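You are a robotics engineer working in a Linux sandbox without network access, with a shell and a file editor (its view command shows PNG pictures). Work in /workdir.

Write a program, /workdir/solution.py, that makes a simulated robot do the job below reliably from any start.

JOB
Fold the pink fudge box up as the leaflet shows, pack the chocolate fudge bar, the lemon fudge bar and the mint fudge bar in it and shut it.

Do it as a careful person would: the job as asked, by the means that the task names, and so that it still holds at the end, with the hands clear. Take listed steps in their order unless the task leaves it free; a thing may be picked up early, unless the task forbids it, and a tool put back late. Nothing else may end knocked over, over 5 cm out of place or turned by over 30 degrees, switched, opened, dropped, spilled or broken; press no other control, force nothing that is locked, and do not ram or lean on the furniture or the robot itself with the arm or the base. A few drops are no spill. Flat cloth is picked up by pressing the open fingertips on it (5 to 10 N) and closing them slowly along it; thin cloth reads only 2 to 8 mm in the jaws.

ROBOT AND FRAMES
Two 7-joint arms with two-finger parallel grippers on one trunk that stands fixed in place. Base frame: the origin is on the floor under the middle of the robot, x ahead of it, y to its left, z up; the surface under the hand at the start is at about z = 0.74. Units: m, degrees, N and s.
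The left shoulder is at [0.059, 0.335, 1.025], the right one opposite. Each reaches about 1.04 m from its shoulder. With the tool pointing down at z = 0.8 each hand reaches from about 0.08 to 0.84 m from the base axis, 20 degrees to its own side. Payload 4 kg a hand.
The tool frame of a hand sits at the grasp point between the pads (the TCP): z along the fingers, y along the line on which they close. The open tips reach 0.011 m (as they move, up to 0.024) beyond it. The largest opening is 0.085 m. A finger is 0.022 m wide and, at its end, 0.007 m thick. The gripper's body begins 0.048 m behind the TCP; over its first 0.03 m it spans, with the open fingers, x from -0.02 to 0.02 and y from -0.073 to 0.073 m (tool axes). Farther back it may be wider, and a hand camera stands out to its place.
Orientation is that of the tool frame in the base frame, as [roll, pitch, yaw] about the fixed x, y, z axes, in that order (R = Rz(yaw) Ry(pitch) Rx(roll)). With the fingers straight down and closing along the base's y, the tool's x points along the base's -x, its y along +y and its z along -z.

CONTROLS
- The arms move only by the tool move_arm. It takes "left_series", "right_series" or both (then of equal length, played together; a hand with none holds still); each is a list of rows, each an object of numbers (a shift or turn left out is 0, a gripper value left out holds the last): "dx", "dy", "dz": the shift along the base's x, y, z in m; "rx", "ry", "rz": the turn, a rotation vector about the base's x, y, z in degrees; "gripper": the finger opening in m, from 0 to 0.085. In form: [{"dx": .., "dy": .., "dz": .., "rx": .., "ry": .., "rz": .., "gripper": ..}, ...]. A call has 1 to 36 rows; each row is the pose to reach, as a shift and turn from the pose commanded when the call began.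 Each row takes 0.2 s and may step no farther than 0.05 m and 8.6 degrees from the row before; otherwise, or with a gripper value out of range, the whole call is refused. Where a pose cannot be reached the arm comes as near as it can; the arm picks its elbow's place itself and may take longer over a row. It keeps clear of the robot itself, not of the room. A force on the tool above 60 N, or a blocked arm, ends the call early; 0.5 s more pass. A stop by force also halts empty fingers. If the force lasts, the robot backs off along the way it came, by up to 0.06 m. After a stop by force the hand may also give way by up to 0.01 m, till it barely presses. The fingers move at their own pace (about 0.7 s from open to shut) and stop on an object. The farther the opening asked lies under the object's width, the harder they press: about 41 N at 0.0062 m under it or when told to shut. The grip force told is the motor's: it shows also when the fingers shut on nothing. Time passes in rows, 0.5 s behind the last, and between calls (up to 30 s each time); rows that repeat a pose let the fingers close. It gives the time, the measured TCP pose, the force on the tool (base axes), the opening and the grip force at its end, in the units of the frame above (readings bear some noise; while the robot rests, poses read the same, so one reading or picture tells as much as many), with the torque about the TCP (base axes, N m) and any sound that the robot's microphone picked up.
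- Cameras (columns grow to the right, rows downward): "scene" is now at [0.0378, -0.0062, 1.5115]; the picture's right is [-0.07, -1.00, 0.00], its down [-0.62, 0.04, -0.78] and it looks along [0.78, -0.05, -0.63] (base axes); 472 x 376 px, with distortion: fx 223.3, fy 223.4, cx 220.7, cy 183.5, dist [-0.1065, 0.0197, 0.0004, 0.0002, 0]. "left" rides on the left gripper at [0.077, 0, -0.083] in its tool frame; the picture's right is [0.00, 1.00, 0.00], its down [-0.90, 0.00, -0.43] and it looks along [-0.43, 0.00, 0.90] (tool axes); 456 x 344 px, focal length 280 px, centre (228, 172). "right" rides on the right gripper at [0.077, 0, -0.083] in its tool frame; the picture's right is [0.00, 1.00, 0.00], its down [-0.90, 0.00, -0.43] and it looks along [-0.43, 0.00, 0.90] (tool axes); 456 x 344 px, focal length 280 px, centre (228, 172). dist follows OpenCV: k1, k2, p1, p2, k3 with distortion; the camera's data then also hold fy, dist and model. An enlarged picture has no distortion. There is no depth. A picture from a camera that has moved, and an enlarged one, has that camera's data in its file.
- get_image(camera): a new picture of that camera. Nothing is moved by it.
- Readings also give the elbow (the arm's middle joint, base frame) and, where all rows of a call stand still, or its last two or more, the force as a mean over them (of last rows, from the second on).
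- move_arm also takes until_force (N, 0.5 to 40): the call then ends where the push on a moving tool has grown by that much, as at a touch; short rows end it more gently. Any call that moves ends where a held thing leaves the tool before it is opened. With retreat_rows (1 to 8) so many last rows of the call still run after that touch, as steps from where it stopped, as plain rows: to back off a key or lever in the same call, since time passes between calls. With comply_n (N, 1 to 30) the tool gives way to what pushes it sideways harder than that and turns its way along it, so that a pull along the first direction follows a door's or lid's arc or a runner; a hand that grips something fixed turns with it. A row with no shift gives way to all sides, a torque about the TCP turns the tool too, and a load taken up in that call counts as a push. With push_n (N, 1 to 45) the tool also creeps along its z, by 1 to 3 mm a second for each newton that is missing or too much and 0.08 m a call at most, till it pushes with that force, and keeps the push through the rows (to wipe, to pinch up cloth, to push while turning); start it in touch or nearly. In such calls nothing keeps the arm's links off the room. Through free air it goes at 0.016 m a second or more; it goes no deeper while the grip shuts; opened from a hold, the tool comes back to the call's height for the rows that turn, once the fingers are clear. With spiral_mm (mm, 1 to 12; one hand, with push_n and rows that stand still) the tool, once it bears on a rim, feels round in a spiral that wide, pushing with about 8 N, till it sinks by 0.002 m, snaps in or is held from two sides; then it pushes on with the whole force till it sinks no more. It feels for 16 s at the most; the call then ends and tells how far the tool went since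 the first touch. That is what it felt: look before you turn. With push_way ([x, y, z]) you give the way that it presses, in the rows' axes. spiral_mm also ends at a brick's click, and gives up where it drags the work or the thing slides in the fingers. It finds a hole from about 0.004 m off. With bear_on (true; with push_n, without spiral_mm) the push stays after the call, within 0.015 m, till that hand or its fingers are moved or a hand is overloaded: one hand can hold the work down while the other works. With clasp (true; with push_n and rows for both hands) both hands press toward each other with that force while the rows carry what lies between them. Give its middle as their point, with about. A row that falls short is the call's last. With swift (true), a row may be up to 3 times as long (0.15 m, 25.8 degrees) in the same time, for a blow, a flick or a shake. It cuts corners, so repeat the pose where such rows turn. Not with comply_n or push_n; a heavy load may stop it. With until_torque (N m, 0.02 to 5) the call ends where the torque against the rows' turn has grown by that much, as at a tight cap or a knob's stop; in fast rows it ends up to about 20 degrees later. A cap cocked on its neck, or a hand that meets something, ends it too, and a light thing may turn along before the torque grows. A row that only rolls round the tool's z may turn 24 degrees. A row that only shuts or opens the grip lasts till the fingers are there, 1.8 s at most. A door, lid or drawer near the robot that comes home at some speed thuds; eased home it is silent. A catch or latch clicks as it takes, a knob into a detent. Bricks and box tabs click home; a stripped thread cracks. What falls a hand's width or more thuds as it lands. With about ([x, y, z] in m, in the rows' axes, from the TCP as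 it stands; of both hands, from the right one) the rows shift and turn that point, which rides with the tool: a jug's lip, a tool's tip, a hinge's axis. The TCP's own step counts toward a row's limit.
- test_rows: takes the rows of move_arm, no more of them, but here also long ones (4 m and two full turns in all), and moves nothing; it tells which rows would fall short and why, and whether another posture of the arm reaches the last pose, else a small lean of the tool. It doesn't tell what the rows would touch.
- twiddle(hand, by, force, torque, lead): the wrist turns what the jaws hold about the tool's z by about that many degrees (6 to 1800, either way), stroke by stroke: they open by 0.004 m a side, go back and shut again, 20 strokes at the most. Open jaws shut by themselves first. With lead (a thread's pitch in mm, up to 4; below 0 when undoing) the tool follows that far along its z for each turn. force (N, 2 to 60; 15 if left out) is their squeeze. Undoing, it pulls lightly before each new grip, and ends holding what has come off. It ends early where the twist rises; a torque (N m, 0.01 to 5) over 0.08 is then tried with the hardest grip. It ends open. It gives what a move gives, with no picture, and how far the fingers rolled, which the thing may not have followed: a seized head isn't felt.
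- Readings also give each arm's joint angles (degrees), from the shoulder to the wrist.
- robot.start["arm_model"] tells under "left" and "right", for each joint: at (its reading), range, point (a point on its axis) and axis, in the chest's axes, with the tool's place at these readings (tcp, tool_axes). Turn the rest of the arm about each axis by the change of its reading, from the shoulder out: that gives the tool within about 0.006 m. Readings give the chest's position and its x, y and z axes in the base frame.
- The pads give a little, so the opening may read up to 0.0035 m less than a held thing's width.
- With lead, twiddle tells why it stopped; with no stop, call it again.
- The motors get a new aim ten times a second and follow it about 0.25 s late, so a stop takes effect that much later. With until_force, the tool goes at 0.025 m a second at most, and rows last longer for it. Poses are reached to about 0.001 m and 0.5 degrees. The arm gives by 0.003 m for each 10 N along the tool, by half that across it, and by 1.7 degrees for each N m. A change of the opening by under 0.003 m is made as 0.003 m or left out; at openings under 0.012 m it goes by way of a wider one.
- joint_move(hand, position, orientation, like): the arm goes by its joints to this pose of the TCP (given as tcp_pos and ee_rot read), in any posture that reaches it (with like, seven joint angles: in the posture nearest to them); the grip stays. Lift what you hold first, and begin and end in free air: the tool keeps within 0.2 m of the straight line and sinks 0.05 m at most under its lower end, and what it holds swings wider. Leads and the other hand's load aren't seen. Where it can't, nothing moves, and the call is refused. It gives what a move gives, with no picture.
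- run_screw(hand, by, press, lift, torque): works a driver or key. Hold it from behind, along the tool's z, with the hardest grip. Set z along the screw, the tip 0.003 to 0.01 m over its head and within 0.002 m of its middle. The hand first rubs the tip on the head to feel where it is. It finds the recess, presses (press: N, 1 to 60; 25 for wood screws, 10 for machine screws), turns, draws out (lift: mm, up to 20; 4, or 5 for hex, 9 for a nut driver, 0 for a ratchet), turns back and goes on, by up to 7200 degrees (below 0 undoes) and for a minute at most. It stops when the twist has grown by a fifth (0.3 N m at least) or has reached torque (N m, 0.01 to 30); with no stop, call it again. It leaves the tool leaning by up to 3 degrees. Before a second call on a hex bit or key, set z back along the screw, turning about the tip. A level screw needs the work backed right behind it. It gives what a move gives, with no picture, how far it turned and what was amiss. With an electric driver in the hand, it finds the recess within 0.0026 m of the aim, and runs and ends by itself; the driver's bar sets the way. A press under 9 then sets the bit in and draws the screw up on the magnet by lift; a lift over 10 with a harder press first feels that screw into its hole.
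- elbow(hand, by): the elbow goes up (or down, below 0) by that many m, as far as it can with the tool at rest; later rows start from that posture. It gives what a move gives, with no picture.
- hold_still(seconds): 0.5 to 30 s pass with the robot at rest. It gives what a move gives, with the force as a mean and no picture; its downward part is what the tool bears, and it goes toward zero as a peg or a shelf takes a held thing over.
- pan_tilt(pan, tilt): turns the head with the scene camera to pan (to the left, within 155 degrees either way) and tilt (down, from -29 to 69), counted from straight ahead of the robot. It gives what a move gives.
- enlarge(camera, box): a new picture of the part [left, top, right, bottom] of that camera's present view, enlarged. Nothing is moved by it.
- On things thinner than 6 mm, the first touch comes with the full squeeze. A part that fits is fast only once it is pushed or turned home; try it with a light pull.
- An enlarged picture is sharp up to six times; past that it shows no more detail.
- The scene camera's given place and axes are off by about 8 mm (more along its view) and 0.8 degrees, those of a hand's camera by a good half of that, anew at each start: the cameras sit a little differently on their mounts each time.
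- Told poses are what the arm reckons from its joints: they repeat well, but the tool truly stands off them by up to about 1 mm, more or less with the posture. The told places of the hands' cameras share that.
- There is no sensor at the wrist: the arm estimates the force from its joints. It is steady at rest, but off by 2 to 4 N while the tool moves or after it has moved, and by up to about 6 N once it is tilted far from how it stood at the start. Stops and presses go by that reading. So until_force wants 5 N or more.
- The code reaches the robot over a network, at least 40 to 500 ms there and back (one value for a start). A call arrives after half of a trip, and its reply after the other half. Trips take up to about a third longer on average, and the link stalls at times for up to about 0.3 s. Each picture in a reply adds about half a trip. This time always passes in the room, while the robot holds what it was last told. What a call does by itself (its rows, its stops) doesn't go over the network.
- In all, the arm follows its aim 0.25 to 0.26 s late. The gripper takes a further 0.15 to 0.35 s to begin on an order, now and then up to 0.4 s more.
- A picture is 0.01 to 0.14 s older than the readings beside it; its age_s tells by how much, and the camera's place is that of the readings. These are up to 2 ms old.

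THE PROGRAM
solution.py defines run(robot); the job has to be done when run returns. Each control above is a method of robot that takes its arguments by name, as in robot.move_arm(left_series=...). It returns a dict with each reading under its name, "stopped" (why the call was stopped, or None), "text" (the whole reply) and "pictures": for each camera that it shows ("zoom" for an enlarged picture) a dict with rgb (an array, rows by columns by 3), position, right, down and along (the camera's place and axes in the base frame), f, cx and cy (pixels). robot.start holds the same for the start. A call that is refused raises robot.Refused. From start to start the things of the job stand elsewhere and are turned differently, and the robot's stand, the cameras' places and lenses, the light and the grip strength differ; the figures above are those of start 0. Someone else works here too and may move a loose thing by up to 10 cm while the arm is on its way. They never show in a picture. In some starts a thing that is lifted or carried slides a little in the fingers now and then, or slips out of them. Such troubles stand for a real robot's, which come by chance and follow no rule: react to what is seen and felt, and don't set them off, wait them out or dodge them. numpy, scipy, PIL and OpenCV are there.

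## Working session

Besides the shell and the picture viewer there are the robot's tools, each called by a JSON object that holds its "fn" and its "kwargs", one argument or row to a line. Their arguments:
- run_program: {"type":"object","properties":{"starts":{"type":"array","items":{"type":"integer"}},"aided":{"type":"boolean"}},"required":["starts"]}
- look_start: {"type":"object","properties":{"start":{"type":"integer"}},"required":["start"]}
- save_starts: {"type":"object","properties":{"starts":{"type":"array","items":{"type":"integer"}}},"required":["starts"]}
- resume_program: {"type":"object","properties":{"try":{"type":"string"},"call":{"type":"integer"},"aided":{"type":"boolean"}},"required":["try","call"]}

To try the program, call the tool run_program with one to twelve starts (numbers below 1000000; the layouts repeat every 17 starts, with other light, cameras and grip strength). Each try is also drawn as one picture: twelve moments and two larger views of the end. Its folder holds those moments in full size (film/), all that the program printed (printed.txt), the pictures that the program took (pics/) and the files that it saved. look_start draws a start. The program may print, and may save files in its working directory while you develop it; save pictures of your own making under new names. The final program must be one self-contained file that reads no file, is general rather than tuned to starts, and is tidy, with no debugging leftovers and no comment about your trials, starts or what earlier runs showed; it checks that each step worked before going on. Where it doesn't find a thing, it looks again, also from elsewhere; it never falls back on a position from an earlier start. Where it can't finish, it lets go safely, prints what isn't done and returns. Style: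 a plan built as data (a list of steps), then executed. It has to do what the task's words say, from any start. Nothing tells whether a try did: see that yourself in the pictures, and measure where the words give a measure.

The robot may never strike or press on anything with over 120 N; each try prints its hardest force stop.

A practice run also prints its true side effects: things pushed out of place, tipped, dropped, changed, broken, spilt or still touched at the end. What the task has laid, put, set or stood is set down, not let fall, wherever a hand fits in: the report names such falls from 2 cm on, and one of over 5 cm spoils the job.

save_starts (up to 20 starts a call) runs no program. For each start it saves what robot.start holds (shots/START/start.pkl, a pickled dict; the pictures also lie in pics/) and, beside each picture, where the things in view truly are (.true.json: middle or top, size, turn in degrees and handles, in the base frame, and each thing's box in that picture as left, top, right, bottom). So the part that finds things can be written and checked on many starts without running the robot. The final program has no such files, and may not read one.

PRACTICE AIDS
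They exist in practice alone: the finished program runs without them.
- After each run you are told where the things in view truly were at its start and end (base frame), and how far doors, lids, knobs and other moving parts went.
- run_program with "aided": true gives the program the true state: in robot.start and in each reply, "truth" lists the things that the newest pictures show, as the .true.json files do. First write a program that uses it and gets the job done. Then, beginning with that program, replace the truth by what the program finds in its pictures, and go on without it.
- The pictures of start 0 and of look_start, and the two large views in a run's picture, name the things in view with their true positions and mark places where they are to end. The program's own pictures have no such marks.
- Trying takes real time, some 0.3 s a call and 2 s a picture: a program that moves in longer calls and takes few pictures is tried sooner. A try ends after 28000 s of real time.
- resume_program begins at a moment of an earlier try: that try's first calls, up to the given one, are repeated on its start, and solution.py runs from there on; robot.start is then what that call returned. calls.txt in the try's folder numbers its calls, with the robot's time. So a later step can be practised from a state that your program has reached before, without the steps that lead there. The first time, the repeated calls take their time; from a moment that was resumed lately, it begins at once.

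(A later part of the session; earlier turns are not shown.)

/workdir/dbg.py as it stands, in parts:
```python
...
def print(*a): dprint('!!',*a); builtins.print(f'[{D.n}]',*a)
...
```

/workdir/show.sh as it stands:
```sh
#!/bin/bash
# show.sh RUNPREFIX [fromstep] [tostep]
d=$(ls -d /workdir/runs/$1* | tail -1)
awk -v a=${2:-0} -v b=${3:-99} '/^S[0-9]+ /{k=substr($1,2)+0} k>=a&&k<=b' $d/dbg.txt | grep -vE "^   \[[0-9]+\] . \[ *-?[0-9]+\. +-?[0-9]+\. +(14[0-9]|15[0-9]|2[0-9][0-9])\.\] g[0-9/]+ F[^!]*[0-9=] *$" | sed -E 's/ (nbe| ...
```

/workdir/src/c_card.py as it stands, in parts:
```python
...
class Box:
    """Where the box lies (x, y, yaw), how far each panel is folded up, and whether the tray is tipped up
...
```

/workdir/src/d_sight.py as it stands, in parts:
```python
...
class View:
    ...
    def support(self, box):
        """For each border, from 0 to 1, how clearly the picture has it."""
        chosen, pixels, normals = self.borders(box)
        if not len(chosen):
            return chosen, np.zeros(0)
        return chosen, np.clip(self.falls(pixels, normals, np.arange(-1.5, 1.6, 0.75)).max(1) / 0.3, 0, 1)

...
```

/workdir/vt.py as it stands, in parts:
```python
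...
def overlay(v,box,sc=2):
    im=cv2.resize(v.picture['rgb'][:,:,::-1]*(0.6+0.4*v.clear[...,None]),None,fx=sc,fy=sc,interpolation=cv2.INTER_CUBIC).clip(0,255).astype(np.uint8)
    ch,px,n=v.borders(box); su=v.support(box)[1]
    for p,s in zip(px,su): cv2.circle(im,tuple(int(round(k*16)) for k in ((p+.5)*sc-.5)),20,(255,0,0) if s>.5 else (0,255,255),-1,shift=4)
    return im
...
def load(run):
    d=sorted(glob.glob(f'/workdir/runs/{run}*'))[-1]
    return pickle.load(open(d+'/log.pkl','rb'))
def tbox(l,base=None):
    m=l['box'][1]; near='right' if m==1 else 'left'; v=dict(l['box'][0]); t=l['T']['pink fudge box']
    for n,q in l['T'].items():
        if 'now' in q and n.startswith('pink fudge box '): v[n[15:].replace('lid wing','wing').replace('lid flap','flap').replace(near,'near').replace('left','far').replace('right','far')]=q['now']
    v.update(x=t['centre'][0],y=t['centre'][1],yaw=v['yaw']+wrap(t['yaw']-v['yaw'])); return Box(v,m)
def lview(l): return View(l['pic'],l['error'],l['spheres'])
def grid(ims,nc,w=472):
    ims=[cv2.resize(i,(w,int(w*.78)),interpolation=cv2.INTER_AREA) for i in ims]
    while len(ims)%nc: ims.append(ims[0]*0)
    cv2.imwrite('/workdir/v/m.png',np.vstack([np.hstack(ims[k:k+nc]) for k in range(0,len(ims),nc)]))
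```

{"fn": "run_program", "kwargs": {
  "starts": [18,21,22,23,25,26,27,28],
  "aided": true
}}

```text
start 18: the program ran to its end; ended at 765 s after 344 calls; force stops 0; side effects: none; picture: runs/059_start18/film.png
truly, at the start (base frame, m): pink fudge box middle [0.518, 0.077, 0.741], turned 168.0 degrees; chocolate fudge bar middle [0.742, 0.264, 0.753], turned -86.0 degrees; pink fudge box inside top [0.518, 0.075, 0.743], turned 168.0 degrees; lemon fudge bar middle [0.748, 0.075, 0.753], turned -96.0 degrees; mint fudge bar middle [0.74, -0.176, 0.753], turned 96.0 degrees; pink fudge box right front ear middle [0.438, 0.209, 0.741], turned to -0.0 degrees (shut 90.0, open 0.0); pink fudge box inner wall middle [0.555, 0.242, 0.741], turned to -0.0 degrees (shut 90.0, open 0.0); pink fudge box wall top middle [0.548, 0.214, 0.741], turned to -0.0 degrees (shut 90.0, open 0.0); pink fudge box front wall middle [0.542, 0.186, 0.741], turned to -0.0 degrees (shut 90.0, open 0.0); pink fudge box right side middle [0.413, 0.099, 0.741], turned to -0.0 degrees (shut 90.0, open 0.0); pink fudge box left lid wing middle [0.565, -0.162, 0.741], turned to 0.0 degrees (shut 90.0, open 0.0); pink fudge box lid middle [0.471, -0.138, 0.741], turned to -0.0 degrees (shut 90.0, open 0.0); pink fudge box lid flap middle [0.449, -0.238, 0.741], turned to 0.0 degrees (shut 90.0, open 0.0); pink fudge box left front ear middle [0.647, 0.163, 0.741], turned to -0.0 degrees (shut 90.0, open 0.0); cake pillar middle [0.48, -0.345, 0.767], turned -90.0 degrees; cake pillar middle [0.548, -0.345, 0.767], turned -90.0 degrees
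truly, at the end (base frame, m): pink fudge box middle [0.497, 0.089, 0.741], turned -180.0 degrees; pink fudge box inside top [0.497, 0.087, 0.743], turned -180.0 degrees; lemon fudge bar middle [0.501, 0.094, 0.756], turned -1.0 degrees; mint fudge bar middle [0.496, 0.043, 0.756], turned 0.0 degrees; small cake tier middle [0.49, -0.485, 0.764], turned -90.0 degrees; cake pillar middle [0.48, -0.407, 0.767], turned -90.0 degrees; cake pillar middle [0.548, -0.407, 0.767], turned -90.0 degrees; cake pillar middle [0.48, -0.345, 0.767], turned -90.0 degrees; cake pillar middle [0.548, -0.345, 0.767], turned -90.0 degrees; letter o tile middle [0.628, 0.543, 0.753], turned -81.0 degrees; letter r tile middle [0.628, 0.6, 0.753], turned -86.0 degrees; medium cake tier middle [0.68, -0.42, 0.782], turned -70.0 degrees; letter t tile middle [0.693, 0.543, 0.753], turned -81.0 degrees; letter p tile middle [0.693, 0.6, 0.753], turned -97.0 degrees; pink fudge box wall top middle [0.497, 0.173, 0.792], turned to 93.6 degrees (shut 90.0, open 0.0); pink fudge box right front ear middle [0.444, 0.172, 0.767], turned to 89.6 degrees (shut 90.0, open 0.0)
truly, parts that move: pink fudge box right front ear turns from 90 (shut) to 0 (open) degrees: -0 at the start, -27.9 to 149.6 on the way, 89.6 at the end; pink fudge box inner wall turns from 90 (shut) to 0 (open) degrees: -0 at the start, -0.8 to 109.8 on the way, 85.6 at the end; pink fudge box wall top turns from 90 (shut) to 0 (open) degrees: -0 at the start, -0.1 to 98.1 on the way, 93.6 at the end; pink fudge box front wall turns from 90 (shut) to 0 (open) degrees: -0 at the start, -0 to 90.6 on the way, 89.5 at the end; pink fudge box right side turns from 90 (shut) to 0 (open) degrees: -0 at the start, -0 to 146.6 on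 the way, 90.1 at the end; pink fudge box left lid wing turns from 90 (shut) to 0 (open) degrees: 0 at the start, 0 to 158.2 on the way, 91.8 at the end; pink fudge box lid turns from 90 (shut) to 0 (open) degrees: -0 at the start, -1.1 to 93.4 on the way, 93.4 at the end; pink fudge box lid flap turns from 90 (shut) to 0 (open) degrees: 0 at the start, 0 to 112.6 on the way, 86.4 at the end
[292] Could not pack the mint fudge bar: the fingers did not get the bar.
[344] finished
[344] t=765 err [1.2 0.1] -0.6 fwg=92 lid=93 flap=86 nw=93 bw=88 fbe=89 nbe=90 fs=90 ns=90 fw=90 nfe=90 wt=94 iw=86 ffe=90 ch[  0. -52.  16.]/-1/0 le[-4. -5. 16.]/-1/0 mi[ 1. 46. 16.]/0/0

start 21: the program ran to its end; ended at 629 s after 290 calls; force stops 0; side effects: fudge chocolate was dropped, not set down; chocolate fudge bar was let fall 7 cm into its place; picture: runs/059_start21/film.png
truly, at the start (base frame, m): pink fudge box middle [0.607, 0.24, 0.741], turned 165.0 degrees; chocolate fudge bar middle [0.816, 0.257, 0.753], turned -87.0 degrees; pink fudge box inside top [0.606, 0.239, 0.743], turned 165.0 degrees; lemon fudge bar middle [0.809, 0.105, 0.753], turned -101.0 degrees; mint fudge bar middle [0.799, -0.139, 0.753], turned 103.0 degrees; pink fudge box lid flap middle [0.524, -0.071, 0.741], turned to 0.0 degrees (shut 90.0, open 0.0); pink fudge box right side middle [0.503, 0.268, 0.741], turned to -0.0 degrees (shut 90.0, open 0.0); pink fudge box right lid wing middle [0.456, 0.05, 0.741], turned to 0.0 degrees (shut 90.0, open 0.0); pink fudge box right front ear middle [0.532, 0.376, 0.741], turned to -0.0 degrees (shut 90.0, open 0.0); pink fudge box lid middle [0.551, 0.028, 0.741], turned to 0.0 degrees (shut 90.0, open 0.0); cake pillar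 middle [0.53, -0.295, 0.767], turned -90.0 degrees; pink fudge box right back ear middle [0.475, 0.16, 0.741], turned to 0.0 degrees (shut 90.0, open 0.0); cake pillar middle [0.598, -0.295, 0.767], turned -90.0 degrees; pink fudge box front wall middle [0.636, 0.349, 0.741], turned to -0.0 degrees (shut 90.0, open 0.0); pink fudge box left lid wing middle [0.643, 0.0, 0.741], turned to 0.0 degrees (shut 90.0, open 0.0); pink fudge box wall top middle [0.643, 0.377, 0.741], turned to -0.0 degrees (shut 90.0, open 0.0)
truly, at the end (base frame, m): pink fudge box middle [0.551, 0.174, 0.741], turned 179.0 degrees; chocolate fudge bar middle [0.543, 0.234, 0.756], turned 179.0 degrees; pink fudge box inside top [0.551, 0.172, 0.743], turned 179.0 degrees; lemon fudge bar middle [0.809, 0.105, 0.753], turned -101.0 degrees; mint fudge bar middle [0.799, -0.139, 0.753], turned 103.0 degrees; small cake tier middle [0.54, -0.435, 0.764], turned -90.0 degrees; cake pillar middle [0.53, -0.357, 0.767], turned -90.0 degrees; cake pillar middle [0.598, -0.357, 0.767], turned -90.0 degrees; cake pillar middle [0.53, -0.295, 0.767], turned -90.0 degrees; pink fudge box right front ear middle [0.5, 0.258, 0.767], turned to 89.6 degrees (shut 90.0, open 0.0); pink fudge box wall top middle [0.553, 0.257, 0.792], turned to 93.5 degrees (shut 90.0, open 0.0); cake pillar middle [0.598, -0.295, 0.767], turned -90.0 degrees; pink fudge box front wall middle [0.553, 0.261, 0.767], turned to 89.5 degrees (shut 90.0, open 0.0); letter o tile middle [0.678, 0.593, 0.753], turned -81.0 degrees; pink fudge box inner wall middle [0.553, 0.254, 0.767], turned to 85.7 degrees (shut 90.0, open 0.0); letter r tile middle [0.678, 0.65, 0.753], turned -86.0 degrees
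truly, parts that move: pink fudge box lid flap turns from 90 (shut) to 0 (open) degrees: 0 at the start, 0 to 105.7 on the way, 56.2 at the end; pink fudge box right side turns from 90 (shut) to 0 (open) degrees: -0 at the start, -0 to 147 on the way, 90 at the end; pink fudge box right lid wing turns from 90 (shut) to 0 (open) degrees: 0 at the start, 0 to 159.4 on the way, 93.4 at the end; pink fudge box right front ear turns from 90 (shut) to 0 (open) degrees: -0 at the start, -28.6 to 151.3 on the way, 89.6 at the end; pink fudge box lid turns from 90 (shut) to 0 (open) degrees: 0 at the start, -1 to 4.6 on the way, -0.7 at the end; pink fudge box right back ear turns from 90 (shut) to 0 (open) degrees: 0 at the start, -28.6 to 147.7 on the way, 85.8 at the end; pink fudge box front wall turns from 90 (shut) to 0 (open) degrees: -0 at the start, -0.1 to 90.6 on the way, 89.5 at the end; pink fudge box left lid wing turns from 90 (shut) to 0 (open) degrees: 0 at the start, 0 to 159.8 on the way, 93.4 at the end
[269] Could not pack the chocolate fudge bar: the box is not seen as expected.
[287] Could not pack the chocolate fudge bar: the box is not seen as expected.
[290] GAVE UP at 15 pack the chocolate fudge bar
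[290] t=629 err [1.6 0.5] -1.4 flap=56 nw=93 nfe=90 fwg=93 nbe=86 ns=90 iw=86 wt=94 fw=90 bw=27 fbe=85 fs=90 ffe=90 ch[  9. -60.  16.]/0/0

start 22: the program ran to its end; ended at 733 s after 340 calls; force stops 0; side effects: none; picture: runs/059_start22/film.png
truly, at the start (base frame, m): pink fudge box middle [0.54, 0.046, 0.741], turned -162.0 degrees; chocolate fudge bar middle [0.755, 0.138, 0.753], turned -97.0 degrees; pink fudge box inside top [0.541, 0.044, 0.743], turned -162.0 degrees; lemon fudge bar middle [0.778, -0.236, 0.753], turned -156.0 degrees; mint fudge bar middle [0.74, -0.098, 0.753], turned -76.0 degrees; pink fudge box right lid wing middle [0.516, -0.196, 0.741], turned to 0.0 degrees (shut 90.0, open 0.0); pink fudge box inner wall middle [0.489, 0.208, 0.741], turned to -0.0 degrees (shut 90.0, open 0.0); pink fudge box wall top middle [0.498, 0.18, 0.741], turned to -0.0 degrees (shut 90.0, open 0.0); pink fudge box front wall middle [0.506, 0.153, 0.741], turned to -0.0 degrees (shut 90.0, open 0.0); cake pillar middle [0.48, -0.345, 0.767], turned -90.0 degrees; cake pillar middle [0.548, -0.345, 0.767], turned -90.0 degrees; pink fudge box left front ear middle [0.608, 0.186, 0.741], turned to -0.0 degrees (shut 90.0, open 0.0); pink fudge box lid middle [0.607, -0.163, 0.741], turned to 0.0 degrees (shut 90.0, open 0.0); pink fudge box right back ear middle [0.472, -0.093, 0.741], turned to 0.0 degrees (shut 90.0, open 0.0); pink fudge box right front ear middle [0.404, 0.121, 0.741], turned to -0.0 degrees (shut 90.0, open 0.0); pink fudge box lid flap middle [0.638, -0.261, 0.741], turned to 0.0 degrees (shut 90.0, open 0.0)
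truly, at the end (base frame, m): pink fudge box middle [0.497, 0.125, 0.741], turned -178.0 degrees; chocolate fudge bar middle [0.493, 0.178, 0.756], turned -179.0 degrees; pink fudge box inside top [0.497, 0.124, 0.743], turned -178.0 degrees; lemon fudge bar middle [0.495, 0.132, 0.756], turned -179.0 degrees; mint fudge bar middle [0.496, 0.079, 0.756], turned -178.0 degrees; small cake tier middle [0.49, -0.485, 0.764], turned -90.0 degrees; cake pillar middle [0.48, -0.407, 0.767], turned -90.0 degrees; cake pillar middle [0.548, -0.407, 0.767], turned -90.0 degrees; cake pillar middle [0.48, -0.345, 0.767], turned -90.0 degrees; cake pillar middle [0.548, -0.345, 0.767], turned -90.0 degrees; letter o tile middle [0.628, 0.543, 0.753], turned -81.0 degrees; letter r tile middle [0.628, 0.6, 0.753], turned -86.0 degrees; medium cake tier middle [0.68, -0.42, 0.782], turned -70.0 degrees; pink fudge box wall top middle [0.494, 0.209, 0.792], turned to 92.6 degrees (shut 90.0, open 0.0); letter t tile middle [0.693, 0.543, 0.753], turned -81.0 degrees; pink fudge box right front ear middle [0.442, 0.207, 0.767], turned to 89.6 degrees (shut 90.0, open 0.0)
truly, parts that move: pink fudge box right lid wing turns from 90 (shut) to 0 (open) degrees: 0 at the start, 0 to 160.4 on the way, 93.2 at the end; pink fudge box inner wall turns from 90 (shut) to 0 (open) degrees: -0 at the start, -0.6 to 110.6 on the way, 86.6 at the end; pink fudge box wall top turns from 90 (shut) to 0 (open) degrees: -0 at the start, -0.1 to 97.9 on the way, 92.6 at the end; pink fudge box front wall turns from 90 (shut) to 0 (open) degrees: -0 at the start, -0 to 90.6 on the way, 89.5 at the end; pink fudge box left front ear turns from 90 (shut) to 0 (open) degrees: -0 at the start, -19.4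 to 147.2 on the way, 89.6 at the end; pink fudge box lid turns from 90 (shut) to 0 (open) degrees: 0 at the start, -1.1 to 93.2 on the way, 93.2 at the end; pink fudge box right back ear turns from 90 (shut) to 0 (open) degrees: 0 at the start, -27.9 to 150.7 on the way, 89.5 at the end; pink fudge box right front ear turns from 90 (shut) to 0 (open) degrees: -0 at the start, -27.9 to 151.1 on the way, 89.6 at the end
[340] finished
[340] t=733 err [-0.4 -1.7] 0.1 nw=93 lid=93 nbe=90 flap=86 bw=88 fwg=92 iw=87 ns=90 fbe=89 fs=90 fw=90 nfe=90 wt=93 ffe=90 ch[  2. -53.  16.]/-1/0 le[ 2. -7. 16.]/-1/0 mi[ 3. 46. 16.]/0/0

start 23: the program ran to its end; ended at 633 s after 271 calls; force stops 0; side effects: none; picture: runs/059_start23/film.png
truly, at the start (base frame, m): pink fudge box middle [0.537, 0.161, 0.741], turned 3.0 degrees; chocolate fudge bar middle [0.744, 0.292, 0.753], turned -84.0 degrees; pink fudge box inside top [0.537, 0.163, 0.743], turned 3.0 degrees; lemon fudge bar middle [0.767, 0.14, 0.753], turned -90.0 degrees; mint fudge bar middle [0.665, -0.16, 0.753], turned -151.0 degrees; pink fudge box inner wall middle [0.546, -0.008, 0.741], turned to 0.0 degrees (shut 90.0, open 0.0); cake pillar middle [0.548, -0.295, 0.767], turned -90.0 degrees; cake pillar middle [0.48, -0.295, 0.767], turned -90.0 degrees; pink fudge box wall top middle [0.544, 0.02, 0.741], turned to 0.0 degrees (shut 90.0, open 0.0); pink fudge box front wall middle [0.543, 0.049, 0.741], turned to -0.0 degrees (shut 90.0, open 0.0); pink fudge box left back ear middle [0.424, 0.267, 0.741], turned to 0.0 degrees (shut 90.0, open 0.0); pink fudge box left lid wing middle [0.428, 0.378, 0.741], turned to 0.0 degrees (shut 90.0, open 0.0); pink fudge box left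 front ear middle [0.436, 0.043, 0.741], turned to -0.0 degrees (shut 90.0, open 0.0); pink fudge box back wall middle [0.53, 0.273, 0.741], turned to 0.0 degrees (shut 90.0, open 0.0); pink fudge box lid middle [0.525, 0.38, 0.741], turned to 0.0 degrees (shut 90.0, open 0.0); cake pillar middle [0.548, -0.357, 0.767], turned -90.0 degrees
truly, at the end (base frame, m): pink fudge box middle [0.506, 0.167, 0.741], turned 0.0 degrees; chocolate fudge bar middle [0.504, 0.132, 0.756], turned -179.0 degrees; pink fudge box inside top [0.506, 0.169, 0.743], turned 0.0 degrees; lemon fudge bar middle [0.767, 0.14, 0.753], turned -90.0 degrees; mint fudge bar middle [0.665, -0.16, 0.753], turned -151.0 degrees; pink fudge box lid flap middle [0.505, 0.456, 0.842], turned to 56.1 degrees (shut 90.0, open 0.0); pink fudge box left lid wing middle [0.43, 0.372, 0.811], turned to 93.9 degrees (shut 90.0, open 0.0); small cake tier middle [0.49, -0.435, 0.764], turned -90.0 degrees; pink fudge box lid middle [0.505, 0.376, 0.792], turned to -1.6 degrees (shut 90.0, open 0.0); cake pillar middle [0.48, -0.357, 0.767], turned -90.0 degrees; pink fudge box right lid wing middle [0.581, 0.372, 0.811], turned to 93.7 degrees (shut 90.0, open 0.0); cake pillar middle [0.548, -0.357, 0.767], turned -90.0 degrees; cake pillar middle [0.48, -0.295, 0.767], turned -90.0 degrees; letter o tile middle [0.628, 0.593, 0.753], turned -81.0 degrees; cake pillar middle [0.548, -0.295, 0.767], turned -90.0 degrees; pink fudge box left back ear middle [0.453, 0.252, 0.767], turned to 86.4 degrees (shut 90.0, open 0.0)
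truly, parts that move: pink fudge box inner wall turns from 90 (shut) to 0 (open) degrees: 0 at the start, -0.2 to 110.2 on the way, 89.9 at the end; pink fudge box wall top turns from 90 (shut) to 0 (open) degrees: 0 at the start, -0.2 to 97.8 on the way, 89.3 at the end; pink fudge box front wall turns from 90 (shut) to 0 (open) degrees: -0 at the start, -0.1 to 90.6 on the way, 89.4 at the end; pink fudge box left back ear turns from 90 (shut) to 0 (open) degrees: 0 at the start, -27.9 to 149.1 on the way, 86.4 at the end; pink fudge box left lid wing turns from 90 (shut) to 0 (open) degrees: 0 at the start, 0 to 160.1 on the way, 93.9 at the end; pink fudge box left front ear turns from 90 (shut) to 0 (open) degrees: -0 at the start, -27.9 to 147.7 on the way, 89.6 at the end; pink fudge box back wall turns from 90 (shut) to 0 (open) degrees: 0 at the start, -2 to 73.2 on the way, 23.2 at the end; pink fudge box lid turns from 90 (shut) to 0 (open) degrees: 0 at the start, -1.6 to 1.9 on the way, -1.6 at the end
[265] Could not pack the lemon fudge bar: a pose was out of reach.
[270] Could not pack the lemon fudge bar: a pose was out of reach.
[271] GAVE UP at 16 pack the lemon fudge bar
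[271] t=633 err [-0.6  0.2] -1.6 flap=56 iw=90 nw=94 wt=89 fw=89 lid=-2 nfe=90 ffe=90 nbe=86 ns=90 fs=89 bw=23 fbe=86 fwg=94 ch[  2. -35.  16.]/1/0

start 25: the program ran to its end; ended at 830 s after 341 calls; force stops 0; side effects: none; picture: runs/059_start25/film.png
truly, at the start (base frame, m): pink fudge box middle [0.602, 0.224, 0.741], turned 175.0 degrees; chocolate fudge bar middle [0.761, 0.224, 0.753], turned -91.0 degrees; pink fudge box inside top [0.602, 0.222, 0.743], turned 175.0 degrees; lemon fudge bar middle [0.747, 0.078, 0.753], turned -102.0 degrees; mint fudge bar middle [0.743, -0.072, 0.753], turned -100.0 degrees; pink fudge box right front ear middle [0.506, 0.346, 0.741], turned to -0.0 degrees (shut 90.0, open 0.0); pink fudge box lid flap middle [0.573, -0.096, 0.741], turned to 0.0 degrees (shut 90.0, open 0.0); pink fudge box front wall middle [0.612, 0.336, 0.741], turned to -0.0 degrees (shut 90.0, open 0.0); pink fudge box wall top middle [0.615, 0.364, 0.741], turned to -0.0 degrees (shut 90.0, open 0.0); pink fudge box lid middle [0.582, 0.006, 0.741], turned to 0.0 degrees (shut 90.0, open 0.0); pink fudge box inner wall middle [0.618, 0.393, 0.741], turned to -0.0 degrees (shut 90.0, open 0.0); pink fudge box right lid wing middle [0.485, 0.011, 0.741], turned to 0.0 degrees (shut 90.0, open 0.0); pink fudge box right side middle [0.495, 0.234, 0.741], turned to -0.0 degrees (shut 90.0, open 0.0); pink fudge box left lid wing middle [0.678, -0.007, 0.741], turned to 0.0 degrees (shut 90.0, open 0.0); cake pillar middle [0.548, -0.295, 0.767], turned -90.0 degrees; pink fudge box left front ear middle [0.719, 0.326, 0.741], turned to -0.0 degrees (shut 90.0, open 0.0)
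truly, at the end (base frame, m): pink fudge box middle [0.501, 0.212, 0.741], turned -180.0 degrees; chocolate fudge bar middle [0.499, 0.267, 0.756], turned -179.0 degrees; pink fudge box inside top [0.501, 0.211, 0.743], turned -180.0 degrees; lemon fudge bar middle [0.499, 0.219, 0.756], turned -180.0 degrees; mint fudge bar middle [0.499, 0.167, 0.756], turned -179.0 degrees; small cake tier middle [0.49, -0.435, 0.764], turned -90.0 degrees; cake pillar middle [0.48, -0.357, 0.767], turned -90.0 degrees; cake pillar middle [0.548, -0.357, 0.767], turned -90.0 degrees; pink fudge box wall top middle [0.501, 0.296, 0.792], turned to 92.3 degrees (shut 90.0, open 0.0); pink fudge box right front ear middle [0.448, 0.295, 0.767], turned to 89.6 degrees (shut 90.0, open 0.0); cake pillar middle [0.48, -0.295, 0.767], turned -90.0 degrees; pink fudge box front wall middle [0.501, 0.299, 0.767], turned to 89.4 degrees (shut 90.0, open 0.0); pink fudge box inner wall middle [0.501, 0.292, 0.767], turned to 86.9 degrees (shut 90.0, open 0.0); pink fudge box lid flap middle [0.501, 0.287, 0.77], turned to 86.8 degrees (shut 90.0, open 0.0); letter o tile middle [0.628, 0.593, 0.753], turned -81.0 degrees; cake pillar middle [0.548, -0.295, 0.767], turned -90.0 degrees
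truly, parts that move: pink fudge box right front ear turns from 90 (shut) to 0 (open) degrees: -0 at the start, -27.9 to 149 on the way, 89.6 at the end; pink fudge box lid flap turns from 90 (shut) to 0 (open) degrees: 0 at the start, 0 to 106.4 on the way, 86.8 at the end; pink fudge box front wall turns from 90 (shut) to 0 (open) degrees: -0 at the start, -0 to 90.5 on the way, 89.4 at the end; pink fudge box wall top turns from 90 (shut) to 0 (open) degrees: -0 at the start, -0 to 97.6 on the way, 92.3 at the end; pink fudge box lid turns from 90 (shut) to 0 (open) degrees: 0 at the start, -1.1 to 92.9 on the way, 92.9 at the end; pink fudge box inner wall turns from 90 (shut) to 0 (open) degrees: -0 at the start, -0.1 to 109.9 on the way, 86.9 at the end; pink fudge box right lid wing turns from 90 (shut) to 0 (open) degrees: 0 at the start, 0 to 159.1 on the way, 92.8 at the end; pink fudge box right side turns from 90 (shut) to 0 (open) degrees: -0 at the start, -0 to 146.7 on the way, 89.9 at the end
[341] finished
[341] t=830 err [2.  1.2] -0.5 flap=87 lid=93 nw=93 fwg=93 bw=88 nbe=90 nfe=90 fbe=89 iw=87 wt=92 fw=89 ns=90 fs=90 ffe=90 ch[  2. -55.  16.]/1/0 le[ 2. -7. 16.]/0/0 mi[ 2. 45. 16.]/1/0

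start 26: the program ran to its end; ended at 32 s after 12 calls; force stops 0; side effects: none; picture: runs/059_start26/film.png
truly, at the start (base frame, m): pink fudge box middle [0.545, 0.142, 0.741], turned 168.0 degrees; chocolate fudge bar middle [0.751, 0.282, 0.753], turned -85.0 degrees; pink fudge box inside top [0.545, 0.14, 0.743], turned 168.0 degrees; lemon fudge bar middle [0.757, 0.074, 0.753], turned -94.0 degrees; mint fudge bar middle [0.728, -0.074, 0.753], turned -89.0 degrees; pink fudge box right front ear middle [0.464, 0.274, 0.741], turned to -0.0 degrees (shut 90.0, open 0.0); pink fudge box lid middle [0.5, -0.073, 0.741], turned to 0.0 degrees (shut 90.0, open 0.0); pink fudge box right lid wing middle [0.404, -0.056, 0.741], turned to 0.0 degrees (shut 90.0, open 0.0); pink fudge box front wall middle [0.569, 0.252, 0.741], turned to -0.0 degrees (shut 90.0, open 0.0); pink fudge box wall top middle [0.575, 0.28, 0.741], turned to -0.0 degrees (shut 90.0, open 0.0); pink fudge box right side middle [0.441, 0.164, 0.741], turned to -0.0 degrees (shut 90.0, open 0.0); pink fudge box lid flap middle [0.478, -0.173, 0.741], turned to 0.0 degrees (shut 90.0, open 0.0); pink fudge box inner wall middle [0.581, 0.308, 0.741], turned to -0.0 degrees (shut 90.0, open 0.0); pink fudge box back wall middle [0.522, 0.032, 0.741], turned to -0.0 degrees (shut 90.0, open 0.0); pink fudge box right back ear middle [0.418, 0.055, 0.741], turned to 0.0 degrees (shut 90.0, open 0.0); pink fudge box left lid wing middle [0.594, -0.096, 0.741], turned to 0.0 degrees (shut 90.0, open 0.0)
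truly, at the end (base frame, m): pink fudge box middle [0.545, 0.142, 0.741], turned 168.0 degrees; chocolate fudge bar middle [0.751, 0.282, 0.753], turned -85.0 degrees; pink fudge box inside top [0.545, 0.14, 0.743], turned 168.0 degrees; lemon fudge bar middle [0.757, 0.074, 0.753], turned -94.0 degrees; mint fudge bar middle [0.728, -0.074, 0.753], turned -89.0 degrees; small cake tier middle [0.49, -0.435, 0.764], turned -90.0 degrees; cake pillar middle [0.48, -0.357, 0.767], turned -90.0 degrees; cake pillar middle [0.548, -0.357, 0.767], turned -90.0 degrees; cake pillar middle [0.48, -0.295, 0.767], turned -90.0 degrees; letter o tile middle [0.628, 0.593, 0.753], turned -81.0 degrees; cake pillar middle [0.548, -0.295, 0.767], turned -90.0 degrees; letter r tile middle [0.628, 0.65, 0.753], turned -86.0 degrees; pink fudge box right front ear middle [0.464, 0.274, 0.741], turned to -0.0 degrees (shut 90.0, open 0.0); pink fudge box inner wall middle [0.581, 0.308, 0.741], turned to -0.0 degrees (shut 90.0, open 0.0); letter t tile middle [0.693, 0.593, 0.753], turned -81.0 degrees; pink fudge box wall top middle [0.575, 0.28, 0.741], turned to -0.0 degrees (shut 90.0, open 0.0)
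truly, parts that move: pink fudge box right front ear turns from 90 (shut) to 0 (open) degrees: -0 at the start, -0 to -0 on the way, -0 at the end; pink fudge box lid turns from 90 (shut) to 0 (open) degrees: 0 at the start, 0 to 0 on the way, 0 at the end; pink fudge box right lid wing turns from 90 (shut) to 0 (open) degrees: 0 at the start, 0 to 0 on the way, 0 at the end; pink fudge box front wall turns from 90 (shut) to 0 (open) degrees: -0 at the start, -0 to -0 on the way, -0 at the end; pink fudge box wall top turns from 90 (shut) to 0 (open) degrees: -0 at the start, -0 to -0 on the way, -0 at the end; pink fudge box right side turns from 90 (shut) to 0 (open) degrees: -0 at the start, -0 to -0 on the way, -0 at the end; pink fudge box lid flap turns from 90 (shut) to 0 (open) degrees: 0 at the start, 0 to 0 on the way, 0 at the end; pink fudge box inner wall turns from 90 (shut) to 0 (open) degrees: -0 at the start, -0 to -0 on the way, -0 at the end
[6] Could not find the blank: a pose was out of reach.
[11] Could not find the blank: a pose was out of reach.
[12] GAVE UP at 0 find the blank
[12] t=32 err [18.6 -0.8] 0.5

start 27: the program ran to its end; ended at 354 s after 152 calls; force stops 0; side effects: none; picture: runs/059_start27/film.png
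truly, at the start (base frame, m): pink fudge box middle [0.554, 0.184, 0.741], turned 24.0 degrees; chocolate fudge bar middle [0.79, 0.249, 0.753], turned -21.0 degrees; pink fudge box inside top [0.554, 0.185, 0.743], turned 24.0 degrees; lemon fudge bar middle [0.645, -0.085, 0.753], turned -169.0 degrees; mint fudge bar middle [0.667, -0.229, 0.753], turned -148.0 degrees; pink fudge box back wall middle [0.509, 0.287, 0.741], turned to -0.0 degrees (shut 90.0, open 0.0); pink fudge box left back ear middle [0.411, 0.243, 0.741], turned to 0.0 degrees (shut 90.0, open 0.0); pink fudge box left side middle [0.456, 0.141, 0.741], turned to -0.0 degrees (shut 90.0, open 0.0); pink fudge box lid middle [0.466, 0.385, 0.741], turned to -0.0 degrees (shut 90.0, open 0.0); pink fudge box left lid wing middle [0.376, 0.349, 0.741], turned to 0.0 degrees (shut 90.0, open 0.0); pink fudge box right back ear middle [0.607, 0.329, 0.741], turned to 0.0 degrees (shut 90.0, open 0.0); pink fudge box right side middle [0.652, 0.227, 0.741], turned to 0.0 degrees (shut 90.0, open 0.0); pink fudge box right lid wing middle [0.554, 0.426, 0.741], turned to 0.0 degrees (shut 90.0, open 0.0); pink fudge box front wall middle [0.599, 0.081, 0.741], turned to -0.0 degrees (shut 90.0, open 0.0); pink fudge box left front ear middle [0.501, 0.038, 0.741], turned to -0.0 degrees (shut 90.0, open 0.0); pink fudge box lid flap middle [0.425, 0.478, 0.741], turned to 0.0 degrees (shut 90.0, open 0.0)
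truly, at the end (base frame, m): pink fudge box middle [0.505, 0.175, 0.742], turned -1.0 degrees; chocolate fudge bar middle [0.79, 0.249, 0.753], turned -21.0 degrees; pink fudge box inside top [0.505, 0.177, 0.743], turned -1.0 degrees; lemon fudge bar middle [0.645, -0.085, 0.753], turned -169.0 degrees; mint fudge bar middle [0.667, -0.229, 0.753], turned -148.0 degrees; small cake tier middle [0.49, -0.535, 0.764], turned -90.0 degrees; cake pillar middle [0.48, -0.457, 0.767], turned -90.0 degrees; cake pillar middle [0.48, -0.395, 0.767], turned -90.0 degrees; cake pillar middle [0.548, -0.457, 0.767], turned -90.0 degrees; pink fudge box lid flap middle [0.512, 0.497, 0.742], turned to 0.2 degrees (shut 90.0, open 0.0); pink fudge box left lid wing middle [0.413, 0.4, 0.742], turned to 0.2 degrees (shut 90.0, open 0.0); cake pillar middle [0.548, -0.395, 0.767], turned -90.0 degrees; pink fudge box lid middle [0.51, 0.395, 0.741], turned to 0.0 degrees (shut 90.0, open 0.0); letter o tile middle [0.628, 0.493, 0.753], turned -81.0 degrees; letter r tile middle [0.628, 0.55, 0.753], turned -86.0 degrees; pink fudge box left back ear middle [0.453, 0.261, 0.768], turned to 87.2 degrees (shut 90.0, open 0.0)
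truly, parts that move: pink fudge box back wall turns from 90 (shut) to 0 (open) degrees: -0 at the start, -2.9 to 0.3 on the way, -0 at the end; pink fudge box left back ear turns from 90 (shut) to 0 (open) degrees: 0 at the start, -27.9 to 149.5 on the way, 87.2 at the end; pink fudge box left side turns from 90 (shut) to 0 (open) degrees: -0 at the start, -0 to 146.7 on the way, 87.3 at the end; pink fudge box lid turns from 90 (shut) to 0 (open) degrees: -0 at the start, -0.3 to -0 on the way, 0 at the end; pink fudge box left lid wing turns from 90 (shut) to 0 (open) degrees: 0 at the start, 0 to 0.2 on the way, 0.2 at the end; pink fudge box right back ear turns from 90 (shut) to 0 (open) degrees: 0 at the start, -20.7 to 147.3 on the way, 85.7 at the end; pink fudge box right side turns from 90 (shut) to 0 (open) degrees: 0 at the start, 0 to 143.7 on the way, 81.6 at the end; pink fudge box right lid wing turns from 90 (shut) to 0 (open) degrees: 0 at the start, 0 to 0.3 on the way, 0.3 at the end
[140] Could not fold the front wall up: the front wall stands at -1 degrees only.
[152] Could not fold the front wall up: the front wall stands at -1 degrees only.
[152] GAVE UP at 8 fold the front wall up
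[152] t=353 err [ 1.5 -2. ] 0.2 nfe=86 nbe=87 fbe=86 ns=87 fs=82 ffe=86

start 28: the program ran to its end; ended at 814 s after 340 calls; force stops 0; side effects: none; picture: runs/059_start28/film.png
truly, at the start (base frame, m): pink fudge box middle [0.56, 0.008, 0.741], turned 161.0 degrees; chocolate fudge bar middle [0.752, 0.203, 0.753], turned -86.0 degrees; pink fudge box inside top [0.559, 0.006, 0.743], turned 161.0 degrees; lemon fudge bar middle [0.755, 0.06, 0.753], turned -91.0 degrees; mint fudge bar middle [0.757, -0.232, 0.753], turned -73.0 degrees; pink fudge box right front ear middle [0.497, 0.15, 0.741], turned to -0.0 degrees (shut 90.0, open 0.0); pink fudge box lid middle [0.487, -0.199, 0.741], turned to 0.0 degrees (shut 90.0, open 0.0); pink fudge box wall top middle [0.607, 0.141, 0.741], turned to -0.0 degrees (shut 90.0, open 0.0); pink fudge box inner wall middle [0.617, 0.168, 0.741], turned to -0.0 degrees (shut 90.0, open 0.0); pink fudge box back wall middle [0.523, -0.098, 0.741], turned to -0.0 degrees (shut 90.0, open 0.0); pink fudge box front wall middle [0.597, 0.114, 0.741], turned to -0.0 degrees (shut 90.0, open 0.0); pink fudge box left lid wing middle [0.577, -0.234, 0.741], turned to 0.0 degrees (shut 90.0, open 0.0); pink fudge box left back ear middle [0.624, -0.133, 0.741], turned to 0.0 degrees (shut 90.0, open 0.0); pink fudge box right lid wing middle [0.394, -0.17, 0.741], turned to 0.0 degrees (shut 90.0, open 0.0); pink fudge box right side middle [0.459, 0.044, 0.741], turned to -0.0 degrees (shut 90.0, open 0.0); cake pillar middle [0.548, -0.345, 0.767], turned -90.0 degrees
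truly, at the end (base frame, m): pink fudge box middle [0.499, 0.107, 0.741], turned -179.0 degrees; chocolate fudge bar middle [0.498, 0.158, 0.756], turned 179.0 degrees; pink fudge box inside top [0.499, 0.105, 0.743], turned -179.0 degrees; lemon fudge bar middle [0.499, 0.112, 0.756], turned 0.0 degrees; small cake tier middle [0.49, -0.485, 0.764], turned -90.0 degrees; cake pillar middle [0.48, -0.407, 0.767], turned -90.0 degrees; cake pillar middle [0.548, -0.407, 0.767], turned -90.0 degrees; cake pillar middle [0.48, -0.345, 0.767], turned -90.0 degrees; cake pillar middle [0.548, -0.345, 0.767], turned -90.0 degrees; letter o tile middle [0.628, 0.543, 0.753], turned -81.0 degrees; letter r tile middle [0.628, 0.6, 0.753], turned -86.0 degrees; medium cake tier middle [0.68, -0.42, 0.782], turned -70.0 degrees; letter t tile middle [0.693, 0.543, 0.753], turned -81.0 degrees; letter p tile middle [0.693, 0.6, 0.753], turned -97.0 degrees; pink fudge box wall top middle [0.498, 0.191, 0.792], turned to 93.7 degrees (shut 90.0, open 0.0); pink fudge box right front ear middle [0.446, 0.19, 0.767], turned to 89.6 degrees (shut 90.0, open 0.0)
truly, parts that move: pink fudge box right front ear turns from 90 (shut) to 0 (open) degrees: -0 at the start, -27.3 to 150.4 on the way, 89.6 at the end; pink fudge box lid turns from 90 (shut) to 0 (open) degrees: 0 at the start, -1 to 93.3 on the way, 93.3 at the end; pink fudge box wall top turns from 90 (shut) to 0 (open) degrees: -0 at the start, -0.4 to 98 on the way, 93.7 at the end; pink fudge box inner wall turns from 90 (shut) to 0 (open) degrees: -0 at the start, -0.8 to 107.3 on the way, 85.5 at the end; pink fudge box back wall turns from 90 (shut) to 0 (open) degrees: -0 at the start, -2 to 89.7 on the way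, 87.6 at the end; pink fudge box front wall turns from 90 (shut) to 0 (open) degrees: -0 at the start, -0.1 to 90.6 on the way, 89.5 at the end; pink fudge box left lid wing turns from 90 (shut) to 0 (open) degrees: 0 at the start, 0 to 159.9 on the way, 92.8 at the end; pink fudge box left back ear turns from 90 (shut) to 0 (open) degrees: 0 at the start, -18.4 to 146.8 on the way, 89.4 at the end
[340] finished
[340] t=813 err [ 0.6 -1.6] 0.3 lid=93 bw=88 fwg=93 fbe=89 nw=93 flap=86 nbe=90 fs=90 ns=90 fw=90 nfe=90 wt=94 ffe=90 iw=86 ch[  0. -51.  16.]/-2/0 le[-0. -5. 16.]/-1/0 mi[ 1. 47. 16.]/-1/0
```

```bash
cd /workdir
cat > sh2.sh <<'EOF'
#!/bin/bash
W=400 /workdir/show.sh "$@" | sed -E 's/ (nbe|fbe|nfe|ffe|ns|fs|iw|wt|fw)=(8[4-9]|9[0-4])\b//g; s/ (nw|fwg)=9[2-5]//g; s/ flap=5[3-7]//; s/ bw=2[2-7]//' | cut -c1-${W:-190}
EOF
chmod +x sh2.sh; ./sh2.sh 059_start26; ./sh2.sh 059_start27 8 8; ./sh2.sh 059_start23 16 16; ./sh2.sh 059_start21 15 15 | head -20;  ./sh2.sh 059_start18 17 17 | head -16
```

```text
S0 [0] t=0 find the blank
 L[5] sup 281 1.00 err [18.6 -0.9] 0.5 
 [6] l [20 91 218] g0/28 F[1 1 0] err [18.6 -0.9] 0.5 left hand out of reach, approached as far as the arm can: row 13 (row 13: joint 1 at its end (1 is at the shoulder); short by 0.026 m an
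!! Could not find the blank: a pose was out of reach.
 L[10] sup 281 1.00 err [18.6 -0.8] 0.5 
 [11] l [20 92 218] g0/28 F[0 -0 0] err [18.6 -0.8] 0.5 left hand out of reach, approached as far as the arm can: row 13 (row 13: joint 1 at its end (1 is at the shoulder); short by 0.024 m 
!! Could not find the blank: a pose was out of reach.
!! GAVE UP at 0 find the blank
!! t=32 err [18.6 -0.8] 0.5 
S8 [124] t=280 fold the front wall up
 [125] r [2 -23 15] g0/19 F[-2 0 -0] err [0.8 -3.1] -0.1 ns=83 fs=82 
 [126] r [2 -22 65] g0/19 F[-0 -0 0] err [0.8 -3.1] -0.1 ns=83 fs=82 
 [130] r [82 -25 92] g40/0 F[-1 -2 -1] err [0.8 -3.1] -0.1 ns=83 fs=82 
 L[131] sup 293 0.81 err [-0.1 -1.3] -0.0 ns=83 fs=82
 [132] r [81 -24 64] g40/0 F[0 -1 -0] err [-0.1 -1.3] -0.0 ns=83 fs=82 
 [133] r [82 -25 22] g40/0 F[-1 0 1] err [-0.1 -1.3] -0.0 ns=83 fs=82 
 [134] r [82 -25 21] g3/18 F[-1 0 0] err [0.8 -2.3] -0.0 fs=82 
 [135] r [82 -89 68] g3/18 F[-1 3 1] err [-1.2 -60.3] -0.0 bw=-3 iw=6 fw=12 fs=82 wt=6 
 [136] r [82 -88 68] g3/18 F[-2 3 2] err [-1.2 -60.3] -0.0 bw=-3 iw=6 fw=12 fs=82 wt=6 
 [137] r [82 -25 113] g40/0 F[-1 -0 0] err [0.9 -1.3] -0.0 fs=82 
 L[140] sup 337 0.83 front wall -1/0 err [1.7 -1.2] 0.0 fs=82
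!! Could not fold the front wall up: the front wall stands at -1 degrees only.
 [142] r [82 -25 92] g40/0 F[-1 -1 0] err [1.7 -1.2] 0.0 fs=82 
 L[143] sup 296 0.83 err [1.6 -1.4] 0.0 fs=82
 [144] r [82 -25 62] g40/0 F[-1 -1 -0] err [1.6 -1.4] 0.0 fs=82 
 [145] r [82 -25 22] g40/0 F[0 0 0] err [1.6 -1.4] 0.0 fs=82 
 [146] r [82 -25 20] g3/18 F[0 0 0] err [0.6 -2.3] 0.0 fs=82 
 [147] r [82 -88 69] g3/19 F[-0 3 1] err [-0.5 -60.3] 0.0 bw=-3 iw=6 fw=12 fs=82 wt=6 
 [148] r [82 -89 69] g3/18 F[-0 3 0] err [-0.5 -60.3] 0.0 bw=-3 iw=6 fw=12 fs=82 wt=6 
 [149] r [82 -25 112] g40/0 F[-0 -1 -1] err [0.6 -2.3] 0.0 fs=82 
 L[152] sup 337 0.83 front wall -1/0 err [1.5 -2 ] 0.2 fs=82
!! Could not fold the front wall up: the front wall stands at -1 degrees only.
!! GAVE UP at 8 fold the front wall up
!! t=353 err [1.5 -2 ] 0.2 fs=82
S16 [261] t=610 pack the lemon fudge bar
 L[262] sup 419 0.73 err [-0.7 0.1] -1.6 lid=-2 ch[2 -35 16]/1/0
 B[263] lemon (array([768.6, 141.5]), 1.0) err [2 2] 0
 B[264] lemon (array([765.3, 143.3]), 1.0) err [-2 3] 1
 G ('left', 91.41718524000817, -3, 0)
 [265] l [-219 0 159] g58/0 F[1 -1 2] err [-0.7 0.1] -1.6 lid=-2 ch[2 -35 16]/1/0 left hand out of reach, approached as far as the arm can: row 14 (row 14: joint 1 at its end (1 is at the sh
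!! Could not pack the lemon fudge bar: a pose was out of reach.
 L[267] sup 419 0.73 err [-0.6 0.2] -1.6 lid=-2 ch[2 -35 16]/1/0
 B[268] lemon (array([768.3, 143.3]), 1.0) err [1 3] 0
 B[269] lemon (array([766.1, 143.1]), 1.0) err [-1 3] 0
 G ('left', 90.01561433864401, -3, 0)
 [270] l [-220 -0 158] g58/0 F[0 -1 -1] err [-0.6 0.2] -1.6 lid=-2 ch[2 -35 16]/1/0 left hand out of reach, approached as far as the arm can: row 14 (row 14: joint 1 at its end (1 is at the 
!! Could not pack the lemon fudge bar: a pose was out of reach.
!! GAVE UP at 16 pack the lemon fudge bar
!! t=633 err [-0.6 0.2] -1.6 lid=-2 ch[2 -35 16]/1/0
S15 [235] t=544 pack the chocolate fudge bar
 [236] l [9 208 17] g0/28 F[1 1 -0] err [5.2 -3.7] 0.2 
 [237] l [10 208 68] g0/28 F[1 1 1] err [4.4 -11 ] 0.2 
 L[240] sup 411 0.63 err [-0.2 -0.4] -1.7
 B[241] chocolate (array([815.7, 256.5]), 0.99) err [-0 -1] 7
 B[242] chocolate (array([813.7, 256.1]), 0.94) err [-2 -1] 3
 G ('left', 95.94408559267191, -9, 0)
 [244] l [-249 -78 102] g58/0 F[-0 1 1] err [-0.2 -0.4] -1.7 
 B[245] chocolate (array([814.7, 257.1]), 0.98) err [-1 0] 4
 [246] l [-249 -79 103] g58/0 F[0 1 1] err [-0.2 -0.4] -1.7 
 [247] l [-257 -78 53] g58/0 F[-2 2 1] err [-0.2 -0.4] -1.7 
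 [248] l [-263 -79 14] g58/0 F[-0 1 2] err [-0.2 -0.4] -1.7 
 [249] l [-264 -79 11] g35/27 F[-0 1 4] err [-0.2 -0.4] -1.7 
 [250] l [-192 -80 20] g35/27 F[-0 1 1] err [-0.2 -0.4] -1.7 
 [251] l [-192 -81 11] g35/27 F[1 0 6] err [-0.2 -0.4] -1.7 
 [252] l [-191 -81 13] g50/0 F[1 0 2] err [-0.2 -0.4] -1.7 
 [253] l [-186 -79 42] g56/0 F[3 0 -0] err [-0.2 -0.4] -1.7 
 B[256] chocolate (array([743.4, 256.7]), 0.97) err [2 1] 5
 B[257] chocolate (array([740 , 255.9]), 0.95) err [-1 -0] 4
 G ('left', 100.09999155871043, 0, 0)
S17 [281] t=629 pack the mint fudge bar
 L[282] sup 398 0.88 err [0.8 1 ] -0.3 ch[0 -53 16]/-1/0 le[-4 -2 16]/0/0
 B[283] mint (array([742.4, -174.5]), 1.0) err [2 1] 1
 B[284] mint (array([739 , -173.8]), 1.0) err [-1 2] 1
 G ('right', 96.69883013682647, 0, 0)
 [286] r [-239 261 103] g58/0 F[-0 0 -1] err [0.8 1 ] -0.3 ch[0 -53 16]/-1/0 le[-4 -2 16]/0/0 
 B[287] mint (array([738.9, -174.6]), 1.0) err [-1 1] -1
 [288] r [-239 262 104] g58/0 F[0 0 -0] err [0.8 1 ] -0.3 ch[0 -53 16]/-1/0 le[-4 -2 16]/0/0 
 [289] r [-239 262 54] g58/0 F[-0 -0 -0] err [0.8 1 ] -0.3 ch[0 -53 16]/-1/0 le[-4 -2 16]/0/0 
 [290] r [-239 262 14] g58/0 F[-0 -1 0] err [0.8 1 ] -0.3 ch[0 -53 16]/-1/0 le[-4 -2 16]/0/0 
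 [291] r [-239 262 10] g29/0 F[-0 -1 0] err [0.8 1 ] -0.3 ch[0 -53 16]/-1/0 le[-4 -2 16]/0/0 
 [292] r [-239 262 9] g21/0 F[-0 -1 0] err [0.8 1 ] -0.3 ch[0 -53 16]/-1/0 le[-4 -2 16]/0/0 
!! Could not pack the mint fudge bar: the fingers did not get the bar.
 L[295] sup 398 0.89 err [0.8 1 ] -0.3 ch[0 -53 16]/-1/0 le[-4 -2 16]/0/0
 B[296] mint (array([740.6, -85.9]), 1.0) err [2 1] 1
 B[297] mint (array([738.9, -85.2]), 1.0) err [-0 2] -1
```

```bash
cd /workdir && grep -h "out of reach" runs/059_start26/dbg.txt runs/059_start23/dbg.txt | cut -c1-400 | head -4; ./sh2.sh 059_start21 | grep -E "^S|L\[|!!" | cut -c1-110 | tail -22; cat > t9.py <<'EOF'
from vt import *
L=load('059_start21'); ims=[]
for n in (240,):
    l=[l for l in L if l['n']==n][0]; nx=L[L.index(l)+1] if 0 else [m for m in L if m['n']>n][0]; v=lview(l)
    ims+=[overlay(v,Box(*nx['box'])),overlay(v,tbox(l))]
    print({k:round(x,3) for k,x in nx['box'][0].items()}); print({k:round(x,3) for k,x in tbox(l).values.items()}); print(v.support(tbox(l))[1].mean())
grid(ims,2,800)
EOF
python3 t9.py; python3 -c "
import pickle,numpy as np
st=pickle.load(open('shots/0/start.pkl','rb')); np.set_printoptions(precision=3,suppress=True)
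for h in('left','right'):
    m=st['arm_model'][h]; print(h,m['range']); print(np.array(m['point'])[[0,1,3,5]].tolist(),np.round(m['axis'][0],2))"
```

```text
   [6] l [ 20.  91. 218.] g0/28 F[1. 1. 0.] err [18.6 -0.9] 0.5  left hand out of reach, approached as far as the arm can: row 13 (row 13: joint 1 at its end (1 is at the shoulder); short by 0.026 m and 4.0 degrees)
!! Could not find the blank: a pose was out of reach.
   [11] l [ 20.  92. 218.] g0/28 F[ 0. -0.  0.] err [18.6 -0.8] 0.5  left hand out of reach, approached as far as the arm can: row 13 (row 13: joint 1 at its end (1 is at the shoulder); short by 0.024 m and 3.0 degrees)
!! Could not find the blank: a pose was out of reach.
 L[178] sup 307 0.78 err [0.1 -0.5] -0.2
 L[182] sup 306 0.78 err [-0.2 -0.7] 0.5
S11 [182] t=410 fold the back wall up
 L[189] sup 264 0.78 err [0.1 -0.8] 0.5
 L[198] sup 363 0.81 back wall 26/27 err [0.1 -0.6] -0.3 lid=3
S12 [198] t=455 fold the far wing in
 L[201] sup 320 0.81 err [0.5 -0.8] -0.2
 L[204] sup 252 0.81 back wall 23/25 err [2.4 -0.2] 0.3
 L[214] sup 278 0.83 far wing 94/93 err [1.9 -1.2] 0.4
S13 [214] t=494 fold the near wing in
 L[225] sup 298 0.72 near wing 93/93 err [2.2 -0.6] 0.2
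S14 [225] t=522 fold the flap in
 L[235] sup 300 0.70 flap 55/56 err [2.2 0.1] 0.2
S15 [235] t=544 pack the chocolate fudge bar
 L[240] sup 411 0.63 err [-0.2 -0.4] -1.7
 L[269] FAILED err [0.5 0.7] -1.4 ch[2 -27 86]/2/5
!! Could not pack the chocolate fudge bar: the box is not seen as expected.
 L[273] sup 411 0.63 err [0.2 -0.3] -1.7 ch[2 -28 16]/2/0
 L[287] FAILED err [0.6 0.5] -1.4 ch[9 -26 90]/2/9
!! Could not pack the chocolate fudge bar: the box is not seen as expected.
!! GAVE UP at 15 pack the chocolate fudge bar
!! t=629 err [1.6 0.5] -1.4 ch[9 -60 16]/0/0
{'floor': 0.0, 'front wall': 89.425, 'wall top': 90, 'inner wall': 89, 'back wall': 23.47, 'lid': 0.0, 'flap': 55.493, 'near side': 90, 'near wing': 92.653, 'near tab': 0.0, 'near front ear': 90.594, 'near back ear': 85.916, 'far side': 90, 'far wing': 94.185, 'far tab': 0.0, 'far front ear': 88.215, 'far back ear': 81.0, 'tipped': 0, 'x': 0.552, 'y': 0.174, 'yaw': 180.724}
{'floor': 0.0, 'front wall': 89.5, 'wall top': 93.5, 'inner wall': 85.7, 'back wall': 26.9, 'lid': -0.7, 'flap': 56.2, 'near side': 90.0, 'near wing': 93.4, 'near tab': 0.0, 'near front ear': 89.6, 'near back ear': 85.8, 'far side': 89.6, 'far wing': 93.4, 'far tab': 0.0, 'far front ear': 89.6, 'far back ear': 84.8, 'tipped': 0, 'x': 0.552, 'y': 0.174, 'yaw': 179.0}
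0.7267728
left [[-175.0, 175.0], [-126.0, 126.0], [-175.0, 175.0], [2.0, 145.0], [-175.0, 175.0], [-117.0, 117.0], [-175.0, 175.0]]
[[0.06, 0.33, -0.1284], [0.0592, 0.3353, 0.0], [0.231, 0.3617, 0.3832], [0.4995, 0.2134, 0.3143]] [ 0.  0. -1.]
right [[-175.0, 175.0], [-126.0, 126.0], [-175.0, 175.0], [2.0, 145.0], [-175.0, 175.0], [-117.0, 117.0], [-175.0, 175.0]]
[[0.06, -0.33, -0.1284], [0.0593, -0.3353, 0.0], [0.2831, -0.3673, 0.3549], [0.5161, -0.1702, 0.2794]] [0. 0. 1.]
```

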